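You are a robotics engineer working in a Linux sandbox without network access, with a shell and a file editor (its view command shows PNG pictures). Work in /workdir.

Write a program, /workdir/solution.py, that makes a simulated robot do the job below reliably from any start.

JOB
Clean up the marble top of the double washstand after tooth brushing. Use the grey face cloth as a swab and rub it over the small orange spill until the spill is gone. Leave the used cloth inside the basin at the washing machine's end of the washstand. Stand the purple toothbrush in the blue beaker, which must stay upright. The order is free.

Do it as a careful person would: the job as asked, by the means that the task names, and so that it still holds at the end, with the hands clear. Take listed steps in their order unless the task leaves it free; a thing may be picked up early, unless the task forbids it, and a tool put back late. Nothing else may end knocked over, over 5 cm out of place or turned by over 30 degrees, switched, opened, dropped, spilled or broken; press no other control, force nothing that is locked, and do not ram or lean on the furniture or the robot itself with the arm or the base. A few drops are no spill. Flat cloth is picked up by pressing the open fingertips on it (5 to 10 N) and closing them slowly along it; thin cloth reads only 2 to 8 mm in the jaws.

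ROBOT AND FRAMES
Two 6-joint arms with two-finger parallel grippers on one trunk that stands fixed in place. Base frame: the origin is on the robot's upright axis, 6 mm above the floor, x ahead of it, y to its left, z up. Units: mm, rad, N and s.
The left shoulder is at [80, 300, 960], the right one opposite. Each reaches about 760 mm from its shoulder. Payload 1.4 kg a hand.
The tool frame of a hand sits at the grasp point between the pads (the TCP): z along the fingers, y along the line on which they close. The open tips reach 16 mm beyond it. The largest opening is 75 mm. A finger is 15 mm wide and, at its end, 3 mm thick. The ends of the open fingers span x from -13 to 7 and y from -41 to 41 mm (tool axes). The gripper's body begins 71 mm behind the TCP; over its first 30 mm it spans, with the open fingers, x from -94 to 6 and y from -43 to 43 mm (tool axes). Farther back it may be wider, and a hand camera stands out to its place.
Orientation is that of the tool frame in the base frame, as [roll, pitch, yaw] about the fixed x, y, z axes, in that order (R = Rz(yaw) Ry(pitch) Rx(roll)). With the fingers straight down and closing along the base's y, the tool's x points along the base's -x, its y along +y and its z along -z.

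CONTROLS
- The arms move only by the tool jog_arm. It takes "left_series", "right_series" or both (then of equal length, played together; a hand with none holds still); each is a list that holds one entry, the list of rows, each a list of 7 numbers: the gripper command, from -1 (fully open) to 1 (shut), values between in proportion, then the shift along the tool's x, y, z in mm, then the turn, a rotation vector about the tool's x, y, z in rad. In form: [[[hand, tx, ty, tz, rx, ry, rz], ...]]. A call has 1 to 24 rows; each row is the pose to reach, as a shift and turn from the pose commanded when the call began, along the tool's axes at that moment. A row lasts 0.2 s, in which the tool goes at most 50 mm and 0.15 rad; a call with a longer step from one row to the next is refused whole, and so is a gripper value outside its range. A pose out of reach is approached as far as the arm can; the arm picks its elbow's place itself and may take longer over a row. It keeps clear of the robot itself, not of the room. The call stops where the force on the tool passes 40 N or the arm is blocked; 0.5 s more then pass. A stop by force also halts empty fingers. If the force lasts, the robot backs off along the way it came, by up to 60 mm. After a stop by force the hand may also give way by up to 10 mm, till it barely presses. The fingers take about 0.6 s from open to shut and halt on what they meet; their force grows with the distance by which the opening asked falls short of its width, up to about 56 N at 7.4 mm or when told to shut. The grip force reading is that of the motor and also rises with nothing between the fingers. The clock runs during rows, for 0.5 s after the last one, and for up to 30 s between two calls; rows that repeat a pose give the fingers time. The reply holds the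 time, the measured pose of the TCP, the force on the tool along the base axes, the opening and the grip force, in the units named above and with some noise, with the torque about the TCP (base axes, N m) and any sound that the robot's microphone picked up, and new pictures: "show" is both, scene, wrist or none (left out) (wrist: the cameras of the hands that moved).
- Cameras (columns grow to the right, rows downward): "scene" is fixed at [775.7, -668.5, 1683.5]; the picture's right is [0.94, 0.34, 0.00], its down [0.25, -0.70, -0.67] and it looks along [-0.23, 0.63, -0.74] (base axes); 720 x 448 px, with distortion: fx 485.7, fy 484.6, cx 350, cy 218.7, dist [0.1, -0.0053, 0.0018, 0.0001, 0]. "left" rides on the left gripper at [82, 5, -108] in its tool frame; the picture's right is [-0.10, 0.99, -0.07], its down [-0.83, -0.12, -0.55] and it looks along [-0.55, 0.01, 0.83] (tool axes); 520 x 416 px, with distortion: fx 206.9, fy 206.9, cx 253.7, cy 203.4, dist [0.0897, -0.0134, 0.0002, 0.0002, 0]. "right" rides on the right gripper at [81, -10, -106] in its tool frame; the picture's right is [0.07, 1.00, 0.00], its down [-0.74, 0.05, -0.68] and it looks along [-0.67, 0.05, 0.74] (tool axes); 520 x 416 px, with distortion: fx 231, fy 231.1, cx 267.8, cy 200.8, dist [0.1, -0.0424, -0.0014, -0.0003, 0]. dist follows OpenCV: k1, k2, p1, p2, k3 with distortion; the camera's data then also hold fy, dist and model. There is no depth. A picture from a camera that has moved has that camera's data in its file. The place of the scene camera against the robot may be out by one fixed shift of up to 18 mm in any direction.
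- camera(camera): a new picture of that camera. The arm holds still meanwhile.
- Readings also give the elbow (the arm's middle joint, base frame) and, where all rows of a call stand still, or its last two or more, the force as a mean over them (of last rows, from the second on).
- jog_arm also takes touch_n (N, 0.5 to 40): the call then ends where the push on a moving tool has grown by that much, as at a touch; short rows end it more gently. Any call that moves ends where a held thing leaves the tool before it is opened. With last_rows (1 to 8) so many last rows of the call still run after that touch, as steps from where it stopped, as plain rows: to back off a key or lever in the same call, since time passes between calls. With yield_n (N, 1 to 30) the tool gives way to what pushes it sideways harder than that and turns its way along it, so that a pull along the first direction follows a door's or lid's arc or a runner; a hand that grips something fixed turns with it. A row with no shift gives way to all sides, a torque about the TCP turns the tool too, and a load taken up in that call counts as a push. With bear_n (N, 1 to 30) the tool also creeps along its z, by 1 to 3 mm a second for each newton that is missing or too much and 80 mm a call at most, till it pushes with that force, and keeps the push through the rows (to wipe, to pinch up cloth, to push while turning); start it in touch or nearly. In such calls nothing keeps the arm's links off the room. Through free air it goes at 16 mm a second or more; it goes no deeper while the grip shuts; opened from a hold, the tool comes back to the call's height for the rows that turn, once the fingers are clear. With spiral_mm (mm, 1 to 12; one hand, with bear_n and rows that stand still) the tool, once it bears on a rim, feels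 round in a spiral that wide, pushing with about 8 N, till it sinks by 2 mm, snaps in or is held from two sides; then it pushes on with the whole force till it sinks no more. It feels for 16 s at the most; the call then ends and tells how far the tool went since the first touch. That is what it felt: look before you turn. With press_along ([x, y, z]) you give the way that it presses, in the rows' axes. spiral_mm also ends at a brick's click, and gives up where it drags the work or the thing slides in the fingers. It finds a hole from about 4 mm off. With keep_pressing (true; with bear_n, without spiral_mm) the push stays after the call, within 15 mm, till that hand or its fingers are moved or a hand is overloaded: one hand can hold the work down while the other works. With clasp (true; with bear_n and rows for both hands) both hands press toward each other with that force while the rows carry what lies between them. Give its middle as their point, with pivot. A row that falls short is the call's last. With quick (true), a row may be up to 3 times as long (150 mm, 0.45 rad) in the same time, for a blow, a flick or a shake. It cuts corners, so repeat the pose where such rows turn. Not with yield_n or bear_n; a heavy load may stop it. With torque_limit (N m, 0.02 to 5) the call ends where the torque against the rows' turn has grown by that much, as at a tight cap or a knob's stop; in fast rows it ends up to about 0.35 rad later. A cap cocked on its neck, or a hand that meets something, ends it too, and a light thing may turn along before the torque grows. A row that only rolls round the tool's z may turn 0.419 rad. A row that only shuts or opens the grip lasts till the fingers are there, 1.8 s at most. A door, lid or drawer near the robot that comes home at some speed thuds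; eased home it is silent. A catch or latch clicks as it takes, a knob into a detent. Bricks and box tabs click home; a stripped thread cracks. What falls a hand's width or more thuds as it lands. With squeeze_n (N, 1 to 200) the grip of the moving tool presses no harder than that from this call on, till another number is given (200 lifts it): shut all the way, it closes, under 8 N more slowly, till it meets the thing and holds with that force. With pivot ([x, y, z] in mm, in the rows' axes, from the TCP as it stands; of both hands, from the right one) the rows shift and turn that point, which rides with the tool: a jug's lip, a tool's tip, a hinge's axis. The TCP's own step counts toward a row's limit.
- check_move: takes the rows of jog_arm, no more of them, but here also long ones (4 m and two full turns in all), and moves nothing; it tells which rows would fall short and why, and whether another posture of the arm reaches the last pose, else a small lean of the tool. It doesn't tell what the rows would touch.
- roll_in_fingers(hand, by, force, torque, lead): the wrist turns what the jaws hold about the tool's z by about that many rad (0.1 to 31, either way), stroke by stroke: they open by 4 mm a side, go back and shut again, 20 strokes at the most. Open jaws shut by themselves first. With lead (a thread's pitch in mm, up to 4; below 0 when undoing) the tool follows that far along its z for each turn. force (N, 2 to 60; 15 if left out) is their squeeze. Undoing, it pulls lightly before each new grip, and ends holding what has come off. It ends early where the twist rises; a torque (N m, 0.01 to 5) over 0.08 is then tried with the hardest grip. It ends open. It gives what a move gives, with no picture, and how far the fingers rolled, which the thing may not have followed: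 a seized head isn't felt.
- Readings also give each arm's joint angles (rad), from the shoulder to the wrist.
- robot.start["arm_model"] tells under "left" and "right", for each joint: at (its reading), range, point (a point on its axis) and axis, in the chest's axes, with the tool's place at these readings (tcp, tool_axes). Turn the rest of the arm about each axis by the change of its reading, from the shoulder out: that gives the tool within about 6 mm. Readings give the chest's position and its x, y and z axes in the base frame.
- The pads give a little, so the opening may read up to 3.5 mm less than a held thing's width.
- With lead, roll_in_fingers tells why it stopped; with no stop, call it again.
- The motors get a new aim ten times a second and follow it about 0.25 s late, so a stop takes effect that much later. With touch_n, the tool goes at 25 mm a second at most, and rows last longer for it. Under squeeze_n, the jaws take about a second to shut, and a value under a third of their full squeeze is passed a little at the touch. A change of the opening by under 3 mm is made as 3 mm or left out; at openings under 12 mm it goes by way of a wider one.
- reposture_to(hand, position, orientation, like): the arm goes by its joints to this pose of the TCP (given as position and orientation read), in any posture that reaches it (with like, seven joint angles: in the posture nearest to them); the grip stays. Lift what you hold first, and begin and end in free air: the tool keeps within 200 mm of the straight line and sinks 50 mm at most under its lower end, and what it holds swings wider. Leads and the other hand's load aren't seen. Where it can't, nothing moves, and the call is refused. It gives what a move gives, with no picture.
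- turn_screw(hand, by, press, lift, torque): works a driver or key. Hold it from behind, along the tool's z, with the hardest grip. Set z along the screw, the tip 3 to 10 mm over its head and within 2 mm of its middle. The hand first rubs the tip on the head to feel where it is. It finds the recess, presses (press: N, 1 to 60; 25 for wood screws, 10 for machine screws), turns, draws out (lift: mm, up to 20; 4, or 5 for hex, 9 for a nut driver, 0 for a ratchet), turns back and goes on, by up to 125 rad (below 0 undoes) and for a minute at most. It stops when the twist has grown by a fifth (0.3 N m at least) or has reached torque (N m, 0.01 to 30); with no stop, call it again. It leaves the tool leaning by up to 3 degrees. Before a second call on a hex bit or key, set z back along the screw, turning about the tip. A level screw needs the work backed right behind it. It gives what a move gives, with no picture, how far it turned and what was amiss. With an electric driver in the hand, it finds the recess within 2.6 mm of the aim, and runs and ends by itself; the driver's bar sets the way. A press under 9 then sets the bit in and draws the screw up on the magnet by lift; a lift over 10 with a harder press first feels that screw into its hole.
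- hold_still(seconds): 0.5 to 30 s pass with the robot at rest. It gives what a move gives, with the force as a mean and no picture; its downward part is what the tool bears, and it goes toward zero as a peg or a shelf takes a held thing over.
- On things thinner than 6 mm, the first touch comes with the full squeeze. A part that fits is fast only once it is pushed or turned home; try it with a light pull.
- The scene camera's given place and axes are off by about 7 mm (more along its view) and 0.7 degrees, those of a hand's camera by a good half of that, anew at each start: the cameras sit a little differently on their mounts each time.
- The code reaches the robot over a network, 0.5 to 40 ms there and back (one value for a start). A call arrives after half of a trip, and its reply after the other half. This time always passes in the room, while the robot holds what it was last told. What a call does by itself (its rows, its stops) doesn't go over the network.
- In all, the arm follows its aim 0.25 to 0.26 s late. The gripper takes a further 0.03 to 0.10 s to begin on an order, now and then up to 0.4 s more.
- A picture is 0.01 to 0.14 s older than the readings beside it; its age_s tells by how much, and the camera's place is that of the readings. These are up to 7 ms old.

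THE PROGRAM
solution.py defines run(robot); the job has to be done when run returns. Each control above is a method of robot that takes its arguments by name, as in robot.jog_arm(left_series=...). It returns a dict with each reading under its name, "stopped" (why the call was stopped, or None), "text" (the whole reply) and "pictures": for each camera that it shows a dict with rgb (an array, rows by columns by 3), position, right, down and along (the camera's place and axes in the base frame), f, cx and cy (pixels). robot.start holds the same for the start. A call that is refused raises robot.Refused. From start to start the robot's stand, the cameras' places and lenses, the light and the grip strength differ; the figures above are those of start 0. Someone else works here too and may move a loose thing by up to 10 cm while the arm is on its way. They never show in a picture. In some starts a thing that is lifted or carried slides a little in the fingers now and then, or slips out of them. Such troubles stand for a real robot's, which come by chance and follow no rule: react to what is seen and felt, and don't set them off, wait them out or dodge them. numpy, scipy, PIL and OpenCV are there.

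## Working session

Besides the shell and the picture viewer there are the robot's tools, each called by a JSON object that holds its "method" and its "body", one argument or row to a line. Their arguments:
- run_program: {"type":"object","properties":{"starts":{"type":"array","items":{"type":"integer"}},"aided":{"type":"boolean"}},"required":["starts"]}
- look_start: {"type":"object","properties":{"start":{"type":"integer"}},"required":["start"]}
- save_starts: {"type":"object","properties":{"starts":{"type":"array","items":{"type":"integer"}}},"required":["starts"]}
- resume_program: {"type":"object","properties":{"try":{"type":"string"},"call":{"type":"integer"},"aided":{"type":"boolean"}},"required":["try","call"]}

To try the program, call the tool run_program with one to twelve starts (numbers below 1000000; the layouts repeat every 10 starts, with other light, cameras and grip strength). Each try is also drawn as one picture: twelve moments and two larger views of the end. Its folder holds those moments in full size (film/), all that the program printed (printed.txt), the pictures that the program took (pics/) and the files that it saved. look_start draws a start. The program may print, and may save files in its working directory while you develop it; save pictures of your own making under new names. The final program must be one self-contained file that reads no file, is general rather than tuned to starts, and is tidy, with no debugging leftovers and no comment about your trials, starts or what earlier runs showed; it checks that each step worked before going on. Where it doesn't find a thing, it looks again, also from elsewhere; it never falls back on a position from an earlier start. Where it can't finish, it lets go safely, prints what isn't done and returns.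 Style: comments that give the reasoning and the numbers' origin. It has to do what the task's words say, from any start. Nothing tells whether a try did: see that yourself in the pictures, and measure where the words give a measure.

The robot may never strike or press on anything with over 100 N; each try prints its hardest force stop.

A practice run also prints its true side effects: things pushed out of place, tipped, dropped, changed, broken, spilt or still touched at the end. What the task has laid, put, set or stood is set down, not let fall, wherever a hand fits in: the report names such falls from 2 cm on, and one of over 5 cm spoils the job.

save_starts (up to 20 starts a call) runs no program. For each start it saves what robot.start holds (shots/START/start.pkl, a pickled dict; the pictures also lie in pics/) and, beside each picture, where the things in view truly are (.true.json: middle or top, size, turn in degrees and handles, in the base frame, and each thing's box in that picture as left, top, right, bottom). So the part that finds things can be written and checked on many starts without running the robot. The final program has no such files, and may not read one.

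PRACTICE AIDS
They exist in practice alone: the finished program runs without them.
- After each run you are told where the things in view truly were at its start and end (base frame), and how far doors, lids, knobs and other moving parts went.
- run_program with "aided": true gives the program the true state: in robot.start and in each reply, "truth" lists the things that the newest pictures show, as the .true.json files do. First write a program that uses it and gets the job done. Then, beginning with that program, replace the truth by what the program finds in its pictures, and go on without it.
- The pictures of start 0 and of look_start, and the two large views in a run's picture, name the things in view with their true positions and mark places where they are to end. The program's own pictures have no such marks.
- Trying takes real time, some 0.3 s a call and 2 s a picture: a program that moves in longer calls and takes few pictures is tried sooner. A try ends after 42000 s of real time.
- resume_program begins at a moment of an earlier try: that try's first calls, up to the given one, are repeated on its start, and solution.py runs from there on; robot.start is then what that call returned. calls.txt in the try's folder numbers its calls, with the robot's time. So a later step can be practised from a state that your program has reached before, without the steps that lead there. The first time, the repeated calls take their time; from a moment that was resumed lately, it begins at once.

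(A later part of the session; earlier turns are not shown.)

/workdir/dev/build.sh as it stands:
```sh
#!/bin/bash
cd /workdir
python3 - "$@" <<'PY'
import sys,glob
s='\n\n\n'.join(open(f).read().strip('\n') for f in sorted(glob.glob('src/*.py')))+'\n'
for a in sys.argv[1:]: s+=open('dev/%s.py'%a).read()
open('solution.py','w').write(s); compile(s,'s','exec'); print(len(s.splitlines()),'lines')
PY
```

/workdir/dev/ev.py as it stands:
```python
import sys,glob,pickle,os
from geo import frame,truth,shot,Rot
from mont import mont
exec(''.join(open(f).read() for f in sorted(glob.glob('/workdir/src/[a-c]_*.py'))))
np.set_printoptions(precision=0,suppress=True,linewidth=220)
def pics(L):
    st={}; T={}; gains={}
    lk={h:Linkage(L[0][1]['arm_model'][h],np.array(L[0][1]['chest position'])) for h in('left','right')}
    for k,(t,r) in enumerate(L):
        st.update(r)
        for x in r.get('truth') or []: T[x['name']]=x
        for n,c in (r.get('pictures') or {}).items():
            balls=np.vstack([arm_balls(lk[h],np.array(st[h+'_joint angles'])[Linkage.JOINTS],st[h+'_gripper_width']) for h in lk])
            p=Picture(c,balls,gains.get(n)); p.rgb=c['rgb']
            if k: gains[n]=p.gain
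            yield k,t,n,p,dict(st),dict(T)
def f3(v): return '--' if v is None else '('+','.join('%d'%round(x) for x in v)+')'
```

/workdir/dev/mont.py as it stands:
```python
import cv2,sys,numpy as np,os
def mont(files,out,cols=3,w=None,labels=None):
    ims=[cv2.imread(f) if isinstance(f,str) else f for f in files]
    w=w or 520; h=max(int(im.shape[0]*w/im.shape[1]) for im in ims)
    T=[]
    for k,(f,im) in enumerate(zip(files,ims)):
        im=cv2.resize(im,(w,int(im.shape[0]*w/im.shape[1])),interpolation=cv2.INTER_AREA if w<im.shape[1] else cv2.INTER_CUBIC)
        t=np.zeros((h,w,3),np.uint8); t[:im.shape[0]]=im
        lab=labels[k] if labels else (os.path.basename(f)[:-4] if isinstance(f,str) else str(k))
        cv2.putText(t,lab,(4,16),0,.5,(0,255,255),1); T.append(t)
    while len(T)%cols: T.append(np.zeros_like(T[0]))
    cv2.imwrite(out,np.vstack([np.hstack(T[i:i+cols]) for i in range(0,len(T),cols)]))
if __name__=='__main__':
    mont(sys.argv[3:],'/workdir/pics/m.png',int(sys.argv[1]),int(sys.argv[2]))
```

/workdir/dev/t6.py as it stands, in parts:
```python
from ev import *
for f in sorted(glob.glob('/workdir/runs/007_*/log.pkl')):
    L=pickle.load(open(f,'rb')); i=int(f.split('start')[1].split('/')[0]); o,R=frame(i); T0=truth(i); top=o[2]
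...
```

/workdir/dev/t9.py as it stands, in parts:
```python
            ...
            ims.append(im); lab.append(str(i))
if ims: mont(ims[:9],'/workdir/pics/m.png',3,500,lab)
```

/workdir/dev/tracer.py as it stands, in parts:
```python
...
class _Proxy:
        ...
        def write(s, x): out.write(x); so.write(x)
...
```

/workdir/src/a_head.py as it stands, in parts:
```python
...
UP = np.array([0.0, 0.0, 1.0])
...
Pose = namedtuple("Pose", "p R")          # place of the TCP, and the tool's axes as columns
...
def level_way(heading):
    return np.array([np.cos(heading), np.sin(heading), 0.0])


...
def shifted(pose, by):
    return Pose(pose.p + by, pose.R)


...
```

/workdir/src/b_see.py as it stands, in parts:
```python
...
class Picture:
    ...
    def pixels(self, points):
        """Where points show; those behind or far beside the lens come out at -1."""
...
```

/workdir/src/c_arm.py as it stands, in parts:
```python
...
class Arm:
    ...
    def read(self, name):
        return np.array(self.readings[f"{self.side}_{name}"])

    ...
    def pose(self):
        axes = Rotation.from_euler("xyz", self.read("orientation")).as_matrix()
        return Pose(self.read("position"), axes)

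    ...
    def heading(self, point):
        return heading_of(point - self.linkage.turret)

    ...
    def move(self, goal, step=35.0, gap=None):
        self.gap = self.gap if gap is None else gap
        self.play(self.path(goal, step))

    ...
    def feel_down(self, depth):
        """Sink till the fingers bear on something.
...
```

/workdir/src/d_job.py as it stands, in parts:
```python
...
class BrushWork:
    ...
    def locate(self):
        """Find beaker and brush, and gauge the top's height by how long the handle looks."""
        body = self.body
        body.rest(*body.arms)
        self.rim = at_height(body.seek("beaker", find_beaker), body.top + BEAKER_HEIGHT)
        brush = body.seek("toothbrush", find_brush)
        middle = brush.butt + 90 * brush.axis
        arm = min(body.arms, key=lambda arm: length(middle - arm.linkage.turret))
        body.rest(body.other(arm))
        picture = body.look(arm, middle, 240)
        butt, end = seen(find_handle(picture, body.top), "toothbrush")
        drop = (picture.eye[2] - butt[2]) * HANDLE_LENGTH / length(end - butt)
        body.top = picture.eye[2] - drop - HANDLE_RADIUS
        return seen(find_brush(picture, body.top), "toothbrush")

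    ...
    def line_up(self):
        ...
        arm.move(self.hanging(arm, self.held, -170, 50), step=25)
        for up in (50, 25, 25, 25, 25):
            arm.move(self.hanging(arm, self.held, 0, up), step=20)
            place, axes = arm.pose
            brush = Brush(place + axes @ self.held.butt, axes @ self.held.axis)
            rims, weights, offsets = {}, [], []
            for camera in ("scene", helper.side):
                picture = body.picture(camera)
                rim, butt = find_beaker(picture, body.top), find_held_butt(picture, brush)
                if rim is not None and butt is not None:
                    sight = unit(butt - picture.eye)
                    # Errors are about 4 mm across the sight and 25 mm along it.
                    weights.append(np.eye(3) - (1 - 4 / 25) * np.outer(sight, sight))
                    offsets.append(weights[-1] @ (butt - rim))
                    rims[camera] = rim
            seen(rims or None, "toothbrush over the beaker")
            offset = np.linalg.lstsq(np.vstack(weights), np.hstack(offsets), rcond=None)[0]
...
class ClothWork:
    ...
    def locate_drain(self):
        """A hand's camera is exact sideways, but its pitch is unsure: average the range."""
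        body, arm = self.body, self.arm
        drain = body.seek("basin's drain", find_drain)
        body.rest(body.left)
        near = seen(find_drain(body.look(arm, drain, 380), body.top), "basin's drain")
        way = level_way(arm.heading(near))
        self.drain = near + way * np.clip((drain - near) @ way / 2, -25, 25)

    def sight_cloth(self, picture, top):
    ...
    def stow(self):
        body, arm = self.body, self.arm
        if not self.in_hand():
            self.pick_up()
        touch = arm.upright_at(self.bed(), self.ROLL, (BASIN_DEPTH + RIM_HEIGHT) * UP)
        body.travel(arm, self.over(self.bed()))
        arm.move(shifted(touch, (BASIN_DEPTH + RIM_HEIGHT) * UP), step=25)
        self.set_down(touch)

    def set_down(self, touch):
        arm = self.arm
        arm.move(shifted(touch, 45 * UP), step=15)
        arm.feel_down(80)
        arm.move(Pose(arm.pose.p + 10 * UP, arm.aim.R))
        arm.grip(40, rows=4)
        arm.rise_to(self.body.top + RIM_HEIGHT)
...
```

View /workdir/runs/009_start20/film.png

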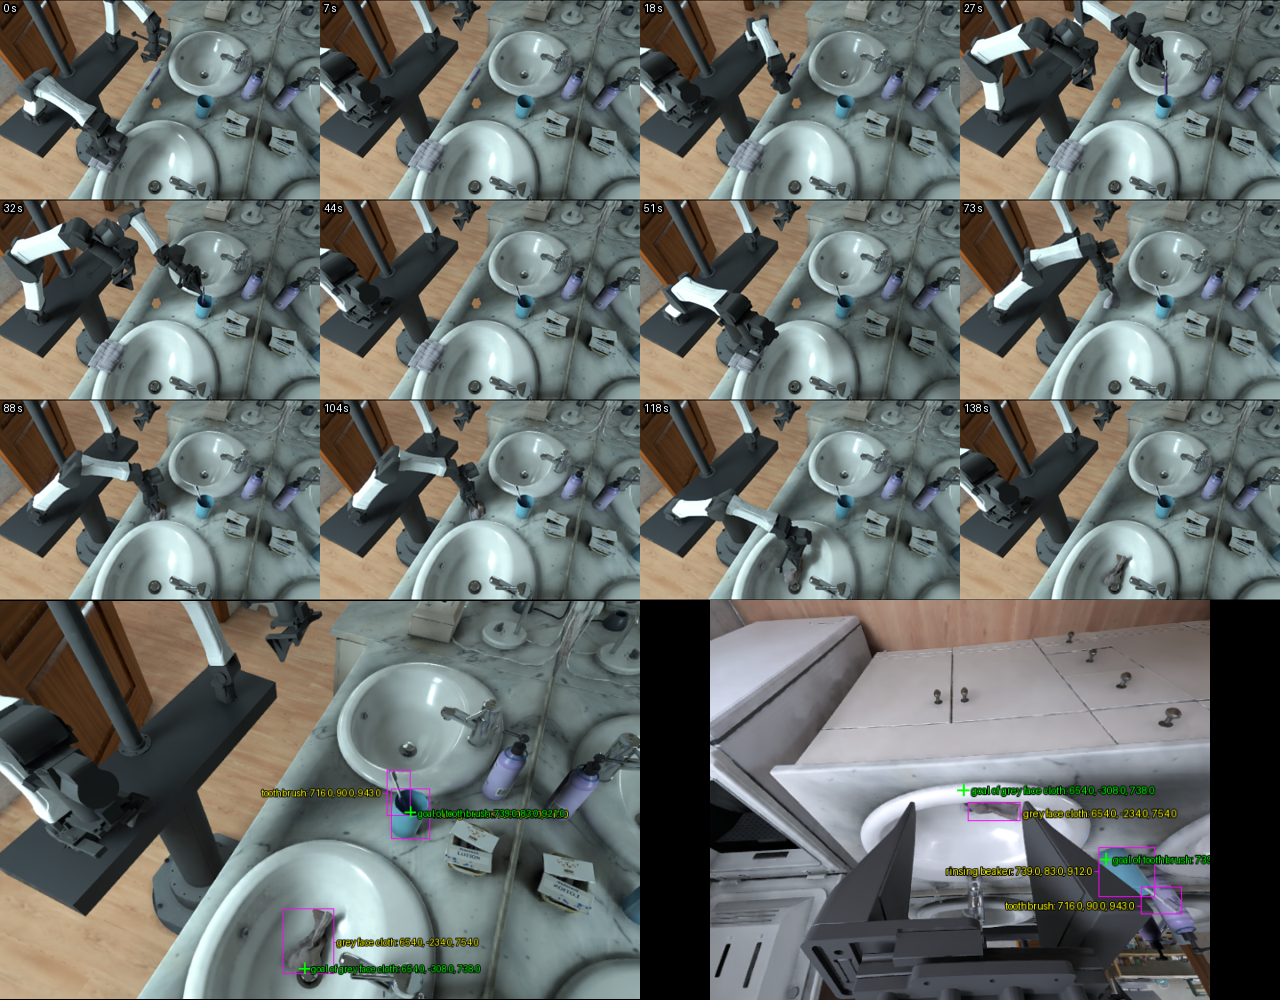

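```bash
cd /workdir && python3 - <<'EOF'
s=open('src/d_job.py').read()
s=s.replace('''        """A hand's camera is exact sideways, but its pitch is unsure: average the range."""
''','''        """Either view alone may be 40 mm off; their errors are unrelated, so average."""
''').replace('''        way = level_way(arm.heading(near))
        self.drain = near + way * np.clip((drain - near) @ way / 2, -25, 25)
''','''        self.drain = near + np.clip((drain - near) / 2, -25, 25)
''')
s=s.replace('''        self.set_down(touch)

    def set_down(self, touch):
        arm = self.arm
        arm.move(shifted(touch, 45 * UP), step=15)
        arm.feel_down(80)
        arm.move(Pose(arm.pose.p + 10 * UP, arm.aim.R))
''','''        self.set_down(touch, draw=[0, -30, 0])

    def set_down(self, touch, draw=(0, 0, 0)):
        """Feel the ground, draw the cloth along just above the stopper's height, let go."""
        arm = self.arm
        arm.move(shifted(touch, 45 * UP), step=15)
        arm.feel_down(80)
        ground = arm.pose.p[2]
        for _ in range(6):
            if arm.pose.p[2] < ground + 13:
                arm.move(shifted(arm.aim, 10 * UP))
        arm.move(shifted(arm.aim, draw), step=10)
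''')
open('src/d_job.py','w').write(s)
EOF
dev/build.sh tracer
cat > dev/rep.py <<'EOF'
from ev import *
import re
ims=[];lab=[]
for d in sorted(glob.glob('/workdir/runs/%s_start*'%sys.argv[1]),key=lambda d:int(d.split('start')[1])):
    i=int(d.split('start')[1]); txt=open(d+'/out.txt').read(); L=pickle.load(open(d+'/log.pkl','rb'))
    g=lambda pat:re.findall(pat,txt)
    print(i,'arm',g(r'grip (.) 0 .* w([\d.]+)')[:1],'looks',len(g('find_brush')),'top',g(r'find_brush \S+ ([\d.]+)')[-3::2],'lineup',[re.sub(r'[^a-z]','',x) for x in g(r'line_up  -> (.*)')],len(g('find_held_butt'))//2,'pinch',g(r'grip r 0 .*F\(.*,(-?\d+)\) w([\d.]+)')[-2:-1],'stains',[x[:12] for x in g(r'find_stains .* -> (.*)')],'bed',g(r'sink.* -> (\S+ \S+) e')[-1:],g(r'(?m)^(?:Trouble|Not done|CRASH|  !!).*'))
    last={}
    for k,t,n,p,st,T in pics(L): last[t,n=='scene']=p
    def crop(p,c,r):
        u,v=np.clip(p.pixels(c),0,p.size).astype(int); im=cv2.copyMakeBorder(p.rgb[...,::-1].copy(),r,r,r,r,0); return im[v:v+2*r,u:u+2*r]
    vec=lambda x:np.array(eval(x),float); blank=np.zeros((100,100,3),np.uint8)
    x=g(r'find_stains \S+ (\(.*?\))'); ims.append(crop(last['wiped',False],vec(x[-1]),70) if x else blank)
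    x=g(r'holds_brush \S+[lr] (\(.*?\))'); ims.append(crop(last['stands',False],vec(x[-1])-20*UP,70) if x else blank)
    x=g(r'find_drain .* -> (\(.*?\))'); ims.append(crop(last['stowed',False],vec(x[-1]),100) if ('stowed',False) in last else blank)
    lab+=[str(i),'','']
mont(ims,'/workdir/pics/m.png',9,150,lab)
EOF
```

```text
1103 lines
```

{"method": "run_program", "body": {
  "starts": [21,22,23,25,26,27,28,29,33,36]
}}

```text
start 21: the program ran to its end; ended at 388 s after 362 calls; force stops 0; side effects: grey cloth on the floor; picture: runs/010_start21/film.png
truly, at the start (base frame, mm): grey face cloth middle [377.0, -242.0, 876.0], its own corners [[332.0, -180.0, 838.0], [335.0, -310.0, 837.0], [447.0, -299.0, 885.0], [436.0, -170.0, 886.0]], 75% lying open; right basin top [589.0, -229.0, 753.0], turned -86.0 degrees; toothbrush middle [339.0, 228.0, 882.0], turned -79.0 degrees; rinsing beaker middle [671.0, 153.0, 926.0], turned -80.0 degrees; right basin stopper middle [609.0, -228.0, 765.0], slid to 15.0 (shut 0.0, open 15.0); left basin stopper middle [551.0, 540.0, 765.0], slid to 15.0 (shut 0.0, open 15.0)
truly, at the end (base frame, mm): right basin top [589.0, -229.0, 753.0], turned -86.0 degrees; toothbrush middle [366.0, 139.0, 882.0], turned -74.0 degrees; rinsing beaker middle [671.0, 153.0, 926.0], turned -80.0 degrees; top vanity drawer middle [501.0, 145.0, 759.0], slid to 0.0 (shut 0.0, open 336.0)
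truly, parts that move: right basin stopper slides from 0 (shut) to 15 (open) mm: 15 at the start, 15 to 15 on the way, 15 at the end; left basin stopper slides from 0 (shut) to 15 (open) mm: 15 at the start, 15 to 15 on the way, 15 at the end; top vanity drawer slides from 0 (shut) to 336 (open) mm: 0 at the start, 0 to 0 on the way, 0 at the end; right basin tap lever turns from 0 (shut) to 28 (open) degrees: -0 at the start, -0 to -0 on the way, -0 at the end; second vanity drawer slides from 0 (shut) to 336 (open) mm: 0 at the start, 0 to 0 on the way, 0 at the end; right basin tap head turns from -60 (shut) to 60 (open) degrees: 22 at the start, 22 to 22 on the way, 22 at the end; right basin plug rod slides from 0 (shut) to 35 (open) mm: -0 at the start, -0 to -0 on the way, -0 at the end; front drum flap turns from 0 (shut) to 78 (open) degrees: 78 at the start, 78 to 78 on the way, 78 at the end
  !! 18 right hand out of reach, approached as far as the arm can row 9 (row 9: the arm would meet the other arm; short by 20.0 mm and 0.052 rad)
Trouble: the right arm fell short.
  !! 20 right hand out of reach, approached as far as the arm can row 1 (row 1: the arm would meet the other arm; short by 25.0 mm and 0.052 rad)
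Trouble: the right arm fell short.
  !! 22 right hand out of reach, approached as far as the arm can row 1 (row 1: the arm would meet the other arm; short by 24.0 mm and 0.052 rad)
Trouble: the right arm fell short.
  !! 24 right hand out of reach, approached as far as the arm can row 1 (row 1: the arm would meet the other arm; short by 23.0 mm and 0.052 rad)
Trouble: the right arm fell short.
  !! 26 right hand out of reach, approached as far as the arm can row 1 (row 1: the arm would meet the other arm; short by 22.0 mm and 0.052 rad)
Trouble: the right arm fell short.
Not done: the toothbrush is not seen standing in the beaker.
Trouble: stopped in row 4 (left hand): the held thing left the tool; the commanded pose is now the measured one.
Trouble: the basin's drain is not to be seen.
Trouble: the cloth did not come up with the fingers.
Trouble: the cloth is not to be seen.
Trouble: the cloth is not to be seen.
Trouble: the cloth is not to be seen.
Trouble: the cloth is not to be seen.
Trouble: the cloth is not to be seen.
Trouble: the cloth is not to be seen.
Trouble: the cloth is not to be seen.
Trouble: the cloth is not to be seen.
Not done: the spill is not seen to be gone.
Trouble: the cloth is not to be seen.
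Trouble: the cloth is not to be seen.
Trouble: the cloth is not to be seen.
Not done: the cloth is not seen in the basin.

start 22: the program ran to its end; ended at 165 s after 120 calls; force stops 0; side effects: none; picture: runs/010_start22/film.png
truly, at the start (base frame, mm): grey face cloth middle [429.0, -365.0, 863.0], its own corners [[391.0, -299.0, 825.0], [381.0, -429.0, 824.0], [493.0, -429.0, 872.0], [496.0, -300.0, 872.0]], 75% lying open; right basin top [642.0, -375.0, 739.0], turned -92.0 degrees; toothbrush middle [436.0, 103.0, 868.0], turned -87.0 degrees; rinsing beaker middle [754.0, -19.0, 913.0], turned -93.0 degrees; right basin stopper middle [662.0, -375.0, 752.0], slid to 15.0 (shut 0.0, open 15.0); left basin stopper middle [683.0, 394.0, 752.0], slid to 15.0 (shut 0.0, open 15.0); top vanity drawer middle [592.0, 6.0, 746.0], slid to 0.0 (shut 0.0, open 336.0); right basin tap lever middle [793.0, -400.0, 1001.0], turned to -0.0 degrees (shut 0.0, open 28.0)
truly, at the end (base frame, mm): grey face cloth middle [612.0, -344.0, 752.0], its own corners [[593.0, -335.0, 743.0], [598.0, -379.0, 743.0], [648.0, -290.0, 742.0], [609.0, -286.0, 749.0]], 37% lying open; right basin top [642.0, -375.0, 739.0], turned -92.0 degrees; toothbrush middle [733.0, -29.0, 943.0], turned -158.0 degrees; rinsing beaker middle [754.0, -19.0, 913.0], turned -93.0 degrees
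truly, parts that move: right basin stopper slides from 0 (shut) to 15 (open) mm: 15 at the start, 15 to 15 on the way, 15 at the end; left basin stopper slides from 0 (shut) to 15 (open) mm: 15 at the start, 15 to 15 on the way, 15 at the end; top vanity drawer slides from 0 (shut) to 336 (open) mm: 0 at the start, 0 to 0 on the way, 0 at the end; right basin tap lever turns from 0 (shut) to 28 (open) degrees: -0 at the start, -0 to -0 on the way, -0 at the end; left basin tap lever turns from 0 (shut) to 28 (open) degrees: -0 at the start, -0 to -0 on the way, -0 at the end; second vanity drawer slides from 0 (shut) to 336 (open) mm: 0 at the start, 0 to 0 on the way, 0 at the end; right basin tap head turns from -60 (shut) to 60 (open) degrees: 22 at the start, 22 to 22 on the way, 22 at the end; lavender soap pump slides from 0 (shut) to 12 (open) mm: -0 at the start, -0 to -0 on the way, -0 at the end

start 23: the program ran to its end; ended at 197 s after 144 calls; force stops 0; side effects: none; picture: runs/010_start23/film.png
truly, at the start (base frame, mm): grey face cloth middle [388.0, -477.0, 877.0], its own corners [[353.0, -410.0, 839.0], [337.0, -539.0, 838.0], [449.0, -544.0, 886.0], [457.0, -415.0, 886.0]], 75% lying open; right basin top [600.0, -496.0, 753.0], turned -94.0 degrees; toothbrush middle [427.0, 29.0, 882.0], turned -85.0 degrees; rinsing beaker middle [724.0, -119.0, 927.0], turned -111.0 degrees; top vanity drawer middle [568.0, -114.0, 760.0], slid to 0.0 (shut 0.0, open 336.0); left basin stopper middle [676.0, 270.0, 766.0], slid to 15.0 (shut 0.0, open 15.0); right basin stopper middle [620.0, -498.0, 766.0], slid to 15.0 (shut 0.0, open 15.0); second vanity drawer middle [558.0, -113.0, 577.0], slid to 0.0 (shut 0.0,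 open 336.0)
truly, at the end (base frame, mm): grey face cloth middle [592.0, -447.0, 765.0], its own corners [[543.0, -476.0, 762.0], [589.0, -473.0, 751.0], [602.0, -388.0, 763.0], [586.0, -397.0, 762.0]], 27% lying open; right basin top [600.0, -496.0, 753.0], turned -94.0 degrees; toothbrush middle [718.0, -136.0, 961.0], turned -120.0 degrees; rinsing beaker middle [725.0, -119.0, 927.0], turned -111.0 degrees
truly, parts that move: top vanity drawer slides from 0 (shut) to 336 (open) mm: 0 at the start, 0 to 0 on the way, 0 at the end; left basin stopper slides from 0 (shut) to 15 (open) mm: 15 at the start, 15 to 15 on the way, 15 at the end; right basin stopper slides from 0 (shut) to 15 (open) mm: 15 at the start, 15 to 15 on the way, 15 at the end; second vanity drawer slides from 0 (shut) to 336 (open) mm: 0 at the start, 0 to 0 on the way, 0 at the end; left basin tap lever turns from 0 (shut) to 28 (open) degrees: -0 at the start, -0 to -0 on the way, -0 at the end; lavender soap pump slides from 0 (shut) to 12 (open) mm: -0 at the start, -0 to -0 on the way, -0 at the end; right basin tap lever turns from 0 (shut) to 28 (open) degrees: -0 at the start, -0 to -0 on the way, -0 at the end; right basin tap head turns from -60 (shut) to 60 (open) degrees: 22 at the start, 22 to 22 on the way, 22 at the end
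Trouble: stopped in row 5 (right hand): the held thing left the tool; the commanded pose is now the measured one.

start 25: the program ran to its end; ended at 199 s after 126 calls; force stops 0; side effects: none; picture: runs/010_start25/film.png
truly, at the start (base frame, mm): grey face cloth middle [451.0, -275.0, 861.0], its own corners [[410.0, -211.0, 822.0], [405.0, -341.0, 822.0], [517.0, -337.0, 869.0], [515.0, -208.0, 870.0]], 75% lying open; right basin top [663.0, -277.0, 737.0], turned -89.0 degrees; toothbrush middle [441.0, 191.0, 866.0], turned -94.0 degrees; rinsing beaker middle [777.0, 84.0, 911.0], turned -101.0 degrees; top vanity drawer middle [600.0, 102.0, 744.0], slid to 0.0 (shut 0.0, open 336.0); right basin stopper middle [683.0, -277.0, 749.0], slid to 15.0 (shut 0.0, open 15.0); left basin stopper middle [677.0, 493.0, 749.0], slid to 15.0 (shut 0.0, open 15.0); second vanity drawer middle [590.0, 102.0, 561.0], slid to 0.0 (shut 0.0, open 336.0); right basin tap lever middle [815.0, -297.0, 999.0], turned to -0.0 degrees (shut 0.0, open 28.0)
truly, at the end (base frame, mm): grey face cloth middle [643.0, -240.0, 753.0], its own corners [[639.0, -254.0, 738.0], [704.0, -289.0, 753.0], [648.0, -162.0, 755.0], [631.0, -172.0, 750.0]], 47% lying open; right basin top [663.0, -277.0, 737.0], turned -89.0 degrees; toothbrush middle [754.0, 91.0, 941.0], turned 165.0 degrees; rinsing beaker middle [777.0, 85.0, 911.0], turned -101.0 degrees
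truly, parts that move: top vanity drawer slides from 0 (shut) to 336 (open) mm: 0 at the start, 0 to 0 on the way, 0 at the end; right basin stopper slides from 0 (shut) to 15 (open) mm: 15 at the start, 15 to 15 on the way, 15 at the end; left basin stopper slides from 0 (shut) to 15 (open) mm: 15 at the start, 15 to 15 on the way, 15 at the end; second vanity drawer slides from 0 (shut) to 336 (open) mm: 0 at the start, 0 to 0 on the way, 0 at the end; right basin tap lever turns from 0 (shut) to 28 (open) degrees: -0 at the start, -0 to -0 on the way, -0 at the end; right basin tap head turns from -60 (shut) to 60 (open) degrees: 22 at the start, 22 to 22 on the way, 22 at the end; lavender soap pump slides from 0 (shut) to 12 (open) mm: -0 at the start, -0 to -0 on the way, -0 at the end; left basin tap lever turns from 0 (shut) to 28 (open) degrees: -0 at the start, -0 to -0 on the way, -0 at the end

start 26: the program ran to its end; ended at 154 s after 109 calls; force stops 0; side effects: none; picture: runs/010_start26/film.png
truly, at the start (base frame, mm): grey face cloth middle [386.0, -587.0, 895.0], its own corners [[399.0, -575.0, 890.0], [370.0, -653.0, 878.0], [361.0, -625.0, 876.0], [442.0, -551.0, 883.0]], 39% lying open; right basin top [593.0, -584.0, 753.0], turned -90.0 degrees; toothbrush middle [385.0, -71.0, 882.0], turned -90.0 degrees; rinsing beaker middle [705.0, -189.0, 926.0], turned -89.0 degrees; top vanity drawer middle [535.0, -204.0, 760.0], slid to 0.0 (shut 0.0, open 336.0); left basin stopper middle [617.0, 186.0, 765.0], slid to 15.0 (shut 0.0, open 15.0); second vanity drawer middle [525.0, -204.0, 576.0], slid to 0.0 (shut 0.0, open 336.0); nail lamp sixty seconds button middle [501.0, 659.0, 972.0], slid to -0.0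 (shut 0.0, open 3.0); right basin stopper middle [613.0, -584.0, 765.0], slid to 15.0 (shut 0.0, open 15.0)
truly, at the end (base frame, mm): grey face cloth middle [578.0, -552.0, 765.0], its own corners [[567.0, -528.0, 754.0], [545.0, -599.0, 756.0], [581.0, -500.0, 756.0], [561.0, -521.0, 755.0]], 26% lying open; right basin top [593.0, -584.0, 753.0], turned -90.0 degrees; toothbrush middle [693.0, -188.0, 957.0], turned -178.0 degrees; rinsing beaker middle [717.0, -188.0, 926.0], turned -88.0 degrees; nail lamp sixty seconds button middle [501.0, 659.0, 972.0], slid to -0.0 (shut 0.0, open 3.0); top vanity drawer middle [535.0, -204.0, 760.0], slid to 0.0 (shut 0.0, open 336.0)
truly, parts that move: top vanity drawer slides from 0 (shut) to 336 (open) mm: 0 at the start, 0 to 0 on the way, 0 at the end; left basin stopper slides from 0 (shut) to 15 (open) mm: 15 at the start, 15 to 15 on the way, 15 at the end; second vanity drawer slides from 0 (shut) to 336 (open) mm: 0 at the start, 0 to 0 on the way, 0 at the end; nail lamp sixty seconds button slides from 0 (shut) to 3 (open) mm: -0 at the start, -0 to -0 on the way, -0 at the end; right basin stopper slides from 0 (shut) to 15 (open) mm: 15 at the start, 15 to 15 on the way, 15 at the end; nail lamp thirty seconds button slides from 0 (shut) to 3 (open) mm: -0 at the start, -0 to -0 on the way, -0 at the end; left basin tap lever turns from 0 (shut) to 28 (open) degrees: -0 at the start, -0 to -0 on the way, -0 at the end; lavender soap pump slides from 0 (shut) to 12 (open) mm: -0 at the start, -0 to -0 on the way, -0 at the end

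start 27: the program ran to its end; ended at 217 s after 153 calls; force stops 1, the hardest at 40 N; side effects: none; picture: runs/010_start27/film.png
truly, at the start (base frame, mm): grey face cloth middle [450.0, -222.0, 860.0], its own corners [[417.0, -153.0, 822.0], [397.0, -282.0, 821.0], [508.0, -291.0, 869.0], [521.0, -162.0, 870.0]], 75% lying open; right basin top [661.0, -248.0, 737.0], turned -96.0 degrees; toothbrush middle [514.0, 272.0, 866.0], turned -81.0 degrees; rinsing beaker middle [795.0, 117.0, 910.0], turned -93.0 degrees; right basin stopper middle [681.0, -251.0, 749.0], slid to 15.0 (shut 0.0, open 15.0); top vanity drawer middle [641.0, 135.0, 743.0], slid to 0.0 (shut 0.0, open 336.0); right basin tap lever middle [810.0, -285.0, 998.0], turned to -0.0 degrees (shut 0.0, open 28.0); second vanity drawer middle [632.0, 136.0, 560.0], slid to 0.0 (shut 0.0, open 336.0)
truly, at the end (base frame, mm): grey face cloth middle [626.0, -205.0, 752.0], its own corners [[609.0, -215.0, 742.0], [623.0, -228.0, 744.0], [670.0, -151.0, 743.0], [586.0, -187.0, 755.0]], 40% lying open; right basin top [661.0, -248.0, 737.0], turned -96.0 degrees; toothbrush middle [772.0, 124.0, 941.0], turned 161.0 degrees; rinsing beaker middle [795.0, 117.0, 910.0], turned -93.0 degrees
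truly, parts that move: right basin stopper slides from 0 (shut) to 15 (open) mm: 15 at the start, 15 to 15 on the way, 15 at the end; top vanity drawer slides from 0 (shut) to 336 (open) mm: 0 at the start, 0 to 0 on the way, 0 at the end; right basin tap lever turns from 0 (shut) to 28 (open) degrees: -0 at the start, -0 to -0 on the way, -0 at the end; second vanity drawer slides from 0 (shut) to 336 (open) mm: 0 at the start, 0 to 0 on the way, 0 at the end; left basin stopper slides from 0 (shut) to 15 (open) mm: 15 at the start, 15 to 15 on the way, 15 at the end; lavender soap pump slides from 0 (shut) to 12 (open) mm: -0 at the start, -0 to -0 on the way, -0 at the end; left basin tap lever turns from 0 (shut) to 28 (open) degrees: -0 at the start, -0 to -0 on the way, -0 at the end; left basin tap head turns from -60 (shut) to 60 (open) degrees: 58 at the start, 58 to 58 on the way, 58 at the end
Trouble: stopped in row 3 (left hand): the held thing left the tool; the commanded pose is now the measured one.
Trouble: stopped in row 13 (right hand): the force on the tool passed its limit at 40 N (the readings are from after the stop); the commanded pose is now the measured one.

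start 28: the program ran to its end; ended at 145 s after 106 calls; force stops 0; side effects: none; picture: runs/010_start28/film.png
truly, at the start (base frame, mm): grey face cloth middle [452.0, -266.0, 860.0], its own corners [[405.0, -206.0, 822.0], [412.0, -336.0, 821.0], [523.0, -321.0, 869.0], [508.0, -192.0, 869.0]], 75% lying open; right basin top [663.0, -246.0, 736.0], turned -84.0 degrees; toothbrush middle [385.0, 223.0, 865.0], turned -84.0 degrees; rinsing beaker middle [712.0, 156.0, 910.0], turned -76.0 degrees; top vanity drawer middle [562.0, 124.0, 743.0], slid to 0.0 (shut 0.0, open 336.0); right basin stopper middle [683.0, -244.0, 749.0], slid to 15.0 (shut 0.0, open 15.0); left basin stopper middle [598.0, 521.0, 749.0], slid to 15.0 (shut 0.0, open 15.0); second vanity drawer middle [552.0, 123.0, 560.0], slid to 0.0 (shut 0.0, open 336.0); left basin tap lever middle [760.0, 463.0, 998.0], turned to -0.0 degrees (shut 0.0, open 28.0); right basin tap lever middle [816.0, -251.0, 998.0], turned to -0.0 degrees (shut 0.0, open 28.0)
truly, at the end (base frame, mm): grey face cloth middle [643.0, -216.0, 749.0], its own corners [[637.0, -242.0, 736.0], [695.0, -271.0, 745.0], [630.0, -144.0, 747.0], [651.0, -158.0, 740.0]], 35% lying open; right basin top [663.0, -246.0, 736.0], turned -84.0 degrees; toothbrush middle [689.0, 162.0, 940.0], turned 166.0 degrees; rinsing beaker middle [712.0, 156.0, 910.0], turned -75.0 degrees
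truly, parts that move: top vanity drawer slides from 0 (shut) to 336 (open) mm: 0 at the start, 0 to 0 on the way, 0 at the end; right basin stopper slides from 0 (shut) to 15 (open) mm: 15 at the start, 15 to 15 on the way, 15 at the end; left basin stopper slides from 0 (shut) to 15 (open) mm: 15 at the start, 15 to 15 on the way, 15 at the end; second vanity drawer slides from 0 (shut) to 336 (open) mm: 0 at the start, 0 to 0 on the way, 0 at the end; left basin tap lever turns from 0 (shut) to 28 (open) degrees: -0 at the start, -0 to -0 on the way, -0 at the end; right basin tap lever turns from 0 (shut) to 28 (open) degrees: -0 at the start, -0 to -0 on the way, -0 at the end; left basin tap head turns from -60 (shut) to 60 (open) degrees: 58 at the start, 58 to 58 on the way, 58 at the end; lavender soap pump slides from 0 (shut) to 12 (open) mm: -0 at the start, -0 to -0 on the way, -0 at the end

start 29: the program ran to its end; ended at 154 s after 117 calls; force stops 0; side effects: none; picture: runs/010_start29/film.png
truly, at the start (base frame, mm): grey face cloth middle [434.0, -236.0, 879.0], its own corners [[509.0, -222.0, 890.0], [415.0, -310.0, 873.0], [427.0, -293.0, 873.0], [458.0, -167.0, 876.0]], 49% lying open; right basin top [657.0, -296.0, 748.0], turned -88.0 degrees; toothbrush middle [422.0, 206.0, 877.0], turned -90.0 degrees; rinsing beaker middle [773.0, 83.0, 922.0], turned -73.0 degrees; top vanity drawer middle [585.0, 82.0, 755.0], slid to 0.0 (shut 0.0, open 336.0); right basin stopper middle [677.0, -295.0, 760.0], slid to 15.0 (shut 0.0, open 15.0); left basin stopper middle [653.0, 474.0, 760.0], slid to 15.0 (shut 0.0, open 15.0); talc jar lid middle [552.0, -333.0, 506.0], turned -88.0 degrees
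truly, at the end (base frame, mm): grey face cloth middle [644.0, -276.0, 761.0], its own corners [[593.0, -199.0, 766.0], [678.0, -246.0, 748.0], [653.0, -360.0, 749.0], [620.0, -245.0, 752.0]], 45% lying open; right basin top [657.0, -296.0, 748.0], turned -88.0 degrees; toothbrush middle [750.0, 88.0, 952.0], turned 170.0 degrees; rinsing beaker middle [773.0, 83.0, 922.0], turned -73.0 degrees
truly, parts that move: top vanity drawer slides from 0 (shut) to 336 (open) mm: 0 at the start, 0 to 0 on the way, 0 at the end; right basin stopper slides from 0 (shut) to 15 (open) mm: 15 at the start, 15 to 15 on the way, 15 at the end; left basin stopper slides from 0 (shut) to 15 (open) mm: 15 at the start, 15 to 15 on the way, 15 at the end; right basin tap lever turns from 0 (shut) to 28 (open) degrees: -0 at the start, -0 to -0 on the way, -0 at the end; right basin tap head turns from -60 (shut) to 60 (open) degrees: 22 at the start, 22 to 22 on the way, 22 at the end; second vanity drawer slides from 0 (shut) to 336 (open) mm: 0 at the start, 0 to 0 on the way, 0 at the end; left basin tap lever turns from 0 (shut) to 28 (open) degrees: -0 at the start, -0 to -0 on the way, -0 at the end; lavender soap pump slides from 0 (shut) to 12 (open) mm: -0 at the start, -0 to -0 on the way, -0 at the end

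start 33: the program ran to its end; ended at 221 s after 138 calls; force stops 0; side effects: none; picture: runs/010_start33/film.png
truly, at the start (base frame, mm): grey face cloth middle [388.0, -477.0, 877.0], its own corners [[353.0, -410.0, 839.0], [337.0, -539.0, 838.0], [449.0, -544.0, 886.0], [457.0, -415.0, 886.0]], 75% lying open; right basin top [600.0, -496.0, 753.0], turned -94.0 degrees; toothbrush middle [427.0, 29.0, 882.0], turned -85.0 degrees; rinsing beaker middle [724.0, -119.0, 927.0], turned -111.0 degrees; top vanity drawer middle [568.0, -114.0, 760.0], slid to 0.0 (shut 0.0, open 336.0); left basin stopper middle [676.0, 270.0, 766.0], slid to 15.0 (shut 0.0, open 15.0); right basin stopper middle [620.0, -498.0, 766.0], slid to 15.0 (shut 0.0, open 15.0); second vanity drawer middle [558.0, -113.0, 577.0], slid to 0.0 (shut 0.0, open 336.0)
truly, at the end (base frame, mm): grey face cloth middle [580.0, -458.0, 765.0], its own corners [[548.0, -452.0, 759.0], [563.0, -528.0, 756.0], [589.0, -398.0, 761.0], [578.0, -393.0, 765.0]], 37% lying open; right basin top [600.0, -496.0, 753.0], turned -94.0 degrees; toothbrush middle [728.0, -97.0, 960.0], turned 83.0 degrees; rinsing beaker middle [728.0, -118.0, 927.0], turned -114.0 degrees
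truly, parts that move: top vanity drawer slides from 0 (shut) to 336 (open) mm: 0 at the start, 0 to 0 on the way, 0 at the end; left basin stopper slides from 0 (shut) to 15 (open) mm: 15 at the start, 15 to 15 on the way, 15 at the end; right basin stopper slides from 0 (shut) to 15 (open) mm: 15 at the start, 15 to 15 on the way, 15 at the end; second vanity drawer slides from 0 (shut) to 336 (open) mm: 0 at the start, 0 to 0 on the way, 0 at the end; left basin tap lever turns from 0 (shut) to 28 (open) degrees: -0 at the start, -0 to -0 on the way, -0 at the end; lavender soap pump slides from 0 (shut) to 12 (open) mm: -0 at the start, -0 to -0 on the way, -0 at the end; left basin tap head turns from -60 (shut) to 60 (open) degrees: 58 at the start, 58 to 58 on the way, 58 at the end; right basin tap lever turns from 0 (shut) to 28 (open) degrees: -0 at the start, -0 to -0 on the way, -0 at the end
Trouble: the toothbrush is not to be seen.

start 36: the program ran to its end; ended at 200 s after 162 calls; force stops 0; side effects: grey cloth on the floor; picture: runs/010_start36/film.png
truly, at the start (base frame, mm): grey face cloth middle [386.0, -587.0, 895.0], its own corners [[399.0, -575.0, 890.0], [370.0, -653.0, 878.0], [361.0, -625.0, 876.0], [442.0, -551.0, 883.0]], 39% lying open; right basin top [593.0, -584.0, 753.0], turned -90.0 degrees; toothbrush middle [385.0, -71.0, 882.0], turned -90.0 degrees; rinsing beaker middle [705.0, -189.0, 926.0], turned -89.0 degrees; top vanity drawer middle [535.0, -204.0, 760.0], slid to 0.0 (shut 0.0, open 336.0); left basin stopper middle [617.0, 186.0, 765.0], slid to 15.0 (shut 0.0, open 15.0); second vanity drawer middle [525.0, -204.0, 576.0], slid to 0.0 (shut 0.0, open 336.0); right basin stopper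 middle [613.0, -584.0, 765.0], slid to 15.0 (shut 0.0, open 15.0)
truly, at the end (base frame, mm): grey face cloth middle [302.0, -583.0, 13.0], its own corners [[357.0, -559.0, 10.0], [279.0, -624.0, 10.0], [217.0, -583.0, 19.0], [314.0, -501.0, 10.0]], 64% lying open; right basin top [593.0, -584.0, 753.0], turned -90.0 degrees; toothbrush middle [682.0, -193.0, 957.0], turned -171.0 degrees; rinsing beaker middle [706.0, -189.0, 926.0], turned -90.0 degrees; top vanity drawer middle [535.0, -204.0, 760.0], slid to 0.0 (shut 0.0, open 336.0)
truly, parts that move: top vanity drawer slides from 0 (shut) to 336 (open) mm: 0 at the start, 0 to 0 on the way, 0 at the end; left basin stopper slides from 0 (shut) to 15 (open) mm: 15 at the start, 15 to 15 on the way, 15 at the end; second vanity drawer slides from 0 (shut) to 336 (open) mm: 0 at the start, 0 to 0 on the way, 0 at the end; right basin stopper slides from 0 (shut) to 15 (open) mm: 15 at the start, 15 to 15 on the way, 15 at the end; left basin tap lever turns from 0 (shut) to 28 (open) degrees: -0 at the start, -0 to -0 on the way, -0 at the end; nail lamp sixty seconds button slides from 0 (shut) to 3 (open) mm: -0 at the start, -0 to -0 on the way, -0 at the end; lavender soap pump slides from 0 (shut) to 12 (open) mm: -0 at the start, -0 to -0 on the way, -0 at the end; left basin tap head turns from -60 (shut) to 60 (open) degrees: 58 at the start, 58 to 58 on the way, 58 at the end
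Trouble: the cloth did not come up with the fingers.
Trouble: the cloth did not come up with the fingers.
Trouble: the cloth is not to be seen.
Trouble: the cloth is not to be seen.
Trouble: the cloth is not to be seen.
Trouble: the cloth is not to be seen.
Trouble: the cloth is not to be seen.
Trouble: the cloth is not to be seen.
Trouble: the cloth is not to be seen.
Trouble: the cloth is not to be seen.
Not done: the spill is not seen to be gone.
Trouble: the cloth is not to be seen.
Trouble: the cloth is not to be seen.
Trouble: the cloth is not to be seen.
Not done: the cloth is not seen in the basin.
```

```bash
cd /workdir/dev && python3 rep.py 010 | cut -c1-260; for s in 21 36; do echo == $s; grep -n -m1 "ClothWork.pick_up" ../runs/010_start$s/out.txt; awk '/find_cloth/{f=1} f' ../runs/010_start$s/out.txt | grep -v ">>" | cut -c1-100 | awk '/not to be seen/{exit} 1' | head -$([ $s = 21 ] && echo 20 || echo 38); done
```

```text
21 arm [('l', '7.9')] looks 4 top ['868.5', '872.6'] lineup [] 0 pinch [('3', '0.0')] stains [] bed ['6.5 5.3'] ['  !! 18 right hand out of reach, approached as far as the arm can row 9 (row 9: the arm would meet the other arm; short by 20.0 mm and 0.052 rad)'
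22 arm [('r', '8.0')] looks 6 top ['863.4', '862.7'] lineup ['sl'] 3 pinch [('8', '2.3')] stains ['()'] bed ['1.1 5.8'] []
23 arm [('r', '7.8')] looks 10 top ['860.9', '875.1'] lineup ['l'] 2 pinch [('9', '2.1')] stains ['()'] bed ['1.3 5.7'] ['Trouble: stopped in row 5 (right hand): the held thing left the tool; the commanded pose is now the measured one.']
25 arm [('l', '8.2')] looks 4 top ['858.3', '858.2'] lineup ['sr'] 2 pinch [('9', '2.0')] stains ['n3(-5,-18,0)', '()'] bed ['0.8 6.5'] []
26 arm [('r', '8.4')] looks 4 top ['874.9', '875.8'] lineup ['sl'] 4 pinch [('1', '2.2')] stains ['()'] bed ['1.2 5.9'] []
27 arm [('l', '5.0')] looks 8 top ['850.5', '858.7'] lineup ['sr'] 2 pinch [('9', '2.2')] stains ['n37(-16,-3,0', '()'] bed ['1.8 5.9'] ['Trouble: stopped in row 3 (left hand): the held thing left the tool; the commanded pose is now the measured one.', 'Troubl
28 arm [('l', '5.1')] looks 4 top ['845.0', '859.7'] lineup ['sr'] 2 pinch [('8', '2.2')] stains ['()'] bed ['1.4 5.8'] []
29 arm [('l', '7.8')] looks 7 top ['862.3', '870.5'] lineup ['sr'] 2 pinch [('7', '2.2')] stains ['()'] bed ['0.4 4.8'] []
33 arm [('r', '8.2')] looks 7 top ['867.3', '875.0'] lineup ['s'] 3 pinch [('8', '2.5')] stains ['n8(51,33,0)', '()'] bed ['1.0 4.6'] ['Trouble: the toothbrush is not to be seen.']
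36 arm [('r', '8.0')] looks 4 top ['875.3', '875.7'] lineup ['sl'] 2 pinch [('1', '0.0')] stains [] bed ['0.6 6.8'] ['Trouble: the cloth did not come up with the fingers.', 'Trouble: the cloth did not come up with the fingers.', 'Trouble: the cloth is not to b
== 21
70:[35 t37.3] >> ClothWork.pick_up
[43] find_cloth pic43s 883.6 False -> (365,-290,884)
[44] move r P(360,-291,1026) -> -- e(6,2,0) lean 0.10 F(6,1,3) w74.9
[45] find_cloth pic45r 883.6 False -> (385,-247,884)
[46] move r P(379,-247,945) -> -- e(4,-1,6) lean 0.00 F(-6,-2,-1) w74.9
[47] find_cloth pic47r 883.6 False -> (385,-245,884)
[48] move r P(379,-245,925) -> -- e(5,0,5) lean 0.00 F(2,-1,2) w74.9
[49] sink r -> 7.4 1.7 e(6,0,6) lean 0.00 F(0,0,2) w74.9
[50] sink r -> 7.8 1.2 e(5,0,6) lean 0.00 F(0,0,1) w74.9
[51] sink r -> 9.2 1.9 e(5,0,5) lean 0.00 F(0,0,1) w74.9
[52] sink r -> 1.8 6.8 e(4,1,11) lean 0.00 F(3,-1,7) w74.9
[53] sink r -> 6.5 5.3 e(-5,1,13) lean 0.00 F(-2,0,5) w74.9
[54] grip r 0 -> -- e(-9,1,9) lean 0.00 F(-5,-1,3) w0.0
[55] grip r 0 -> -- e(-9,1,9) lean 0.00 F(-6,-1,3) w0.0
[56] move r P(369,-244,1019) -> -- e(4,-1,-3) lean 0.05 F(1,0,-2) w0.0
Trouble: the cloth did not come up with the fingers.
[57] wiped  -> False
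[59] find_cloth pic59s 883.6 False -> --
[60] move r P(337,-300,1101) -> -- e(3,1,-1) lean 0.40 F(2,0,5) w74.2
[61] find_cloth pic61r 883.6 False -> --
[62] move r P(515,-300,1087) -> -- e(3,2,5) lean 0.50 F(-10,0,-7) w74.2
== 36
71:[44 t51.9] >> ClothWork.pick_up
[49] find_cloth pic49s 886.7 False -> (409,-575,887)
[50] move r P(388,-559,1027) -> -- e(3,1,-2) lean 0.25 F(6,-4,3) w74.9
[51] find_cloth pic51r 886.7 False -> (386,-599,887)
[52] move r P(379,-598,948) -> -- e(-1,2,3) lean 0.09 F(3,-3,2) w74.9
[53] find_cloth pic53r 886.7 False -> (390,-598,887)
[54] move r P(383,-597,928) -> -- e(-1,-1,2) lean 0.09 F(3,-3,2) w74.9
[55] sink r -> 9.4 2.0 e(-1,0,1) lean 0.09 F(3,-3,2) w74.9
[56] sink r -> 6.8 2.6 e(-1,0,2) lean 0.09 F(4,-4,2) w74.9
[57] sink r -> 1.3 5.9 e(-1,0,9) lean 0.09 F(3,-4,6) w74.9
[58] sink r -> 0.5 9.1 e(-1,0,16) lean 0.09 F(5,-6,8) w74.9
[59] grip r 0 -> -- e(-1,-2,8) lean 0.09 F(-1,0,2) w0.0
[60] grip r 0 -> -- e(-1,-2,8) lean 0.09 F(0,1,2) w0.0
[61] move r P(380,-597,1021) -> -- e(1,0,-6) lean 0.29 F(1,-2,-1) w0.0
Trouble: the cloth did not come up with the fingers.
[62] wiped  -> False
[64] find_cloth pic64s 886.7 False -> (379,-616,887)
[65] move r P(360,-598,1027) -> -- e(2,0,-5) lean 0.25 F(-1,1,-2) w74.9
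[66] find_cloth pic66r 886.7 False -> (364,-615,887)
[67] move r P(371,-614,948) -> -- e(1,3,3) lean 0.09 F(-9,10,-4) w74.9
[68] find_cloth pic68r 886.7 False -> (365,-615,887)
[69] move r P(372,-614,928) -> -- e(1,1,1) lean 0.09 F(4,-4,2) w74.9
[70] sink r -> 11.8 1.2 e(0,1,-3) lean 0.09 F(1,-1,0) w74.9
[71] sink r -> 5.7 3.8 e(0,1,-1) lean 0.09 F(5,-5,3) w74.9
[72] sink r -> 0.9 7.2 e(0,1,6) lean 0.09 F(7,-7,7) w74.9
[73] sink r -> 0.6 6.8 e(0,2,14) lean 0.09 F(1,-2,7) w74.9
[74] grip r 0 -> -- e(1,0,4) lean 0.09 F(0,0,1) w0.0
[75] grip r 0 -> -- e(1,0,4) lean 0.09 F(1,0,2) w0.0
[76] move r P(372,-612,1021) -> -- e(1,0,-6) lean 0.29 F(-6,6,-6) w0.0
Trouble: the cloth did not come up with the fingers.
[77] wiped  -> False
[79] find_cloth pic79s 886.7 False -> --
[80] move r P(337,-300,1104) -> -- e(2,1,-4) lean 0.40 F(-3,-1,-5) w74.6
[81] find_cloth pic81r 886.7 False -> --
[82] move r P(515,-300,1090) -> -- e(-1,1,3) lean 0.50 F(-9,0,-6) w74.6
[83] find_cloth pic83r 886.7 False -> (879,336,887)
[84] move r P(578,102,1029) -> -- e(-3,-4,2) lean 1.05 F(-12,-9,-5) w74.6
[85] find_cloth pic85r 886.7 False -> --
```

View /workdir/pics/m.png

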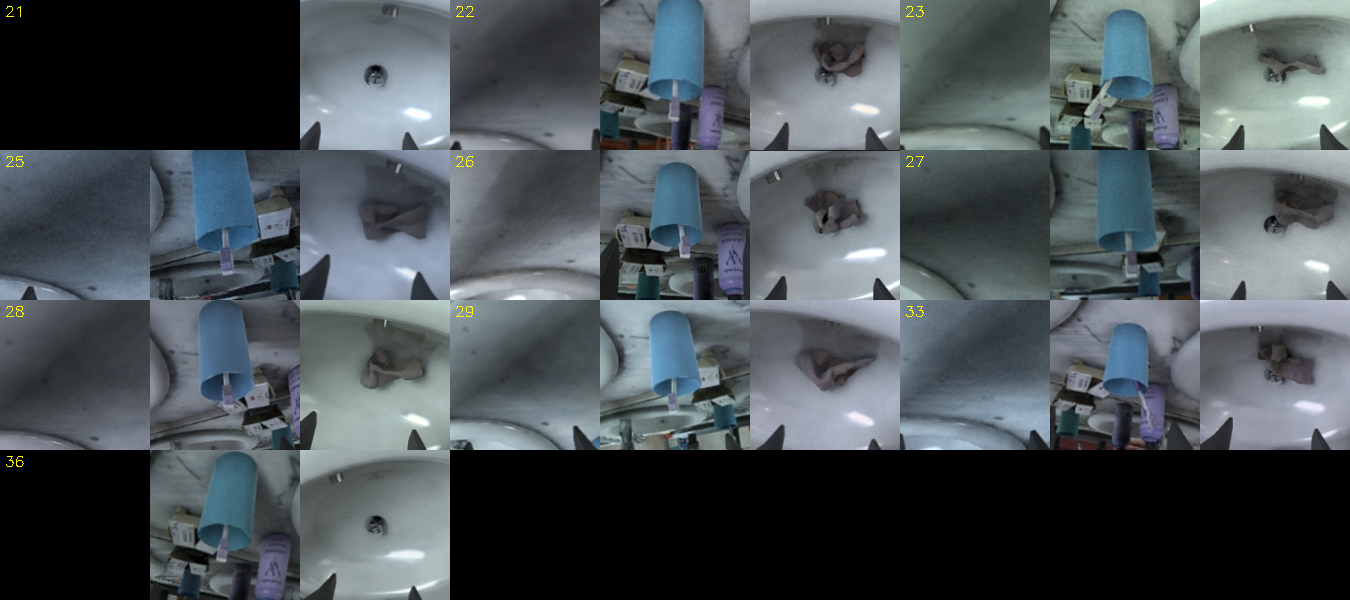

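```bash
cd /workdir/dev && cat > pk.py <<'EOF'
# usage: pk.py cols width run:call,call ...   (picture at or after each call)
from ev import *
ims=[];lab=[]
for a in sys.argv[3:]:
    run,cs=a.split(':'); L=pickle.load(open(glob.glob('/workdir/runs/%s/log.pkl'%run)[0],'rb'))
    for c in map(int,cs.split(',')):
        while not L[c][1].get('pictures'): c+=1
        for n,p in L[c][1]['pictures'].items(): ims.append(p['rgb'][...,::-1].copy()); lab.append(f'{run} {c} {n}')
mont(ims,'/workdir/pics/m.png',int(sys.argv[1]),int(sys.argv[2]),lab)
EOF
python3 pk.py 4 380 010_start21:45,47,57 010_start36:51,53,62,68,77
```

```text
(no output)
```

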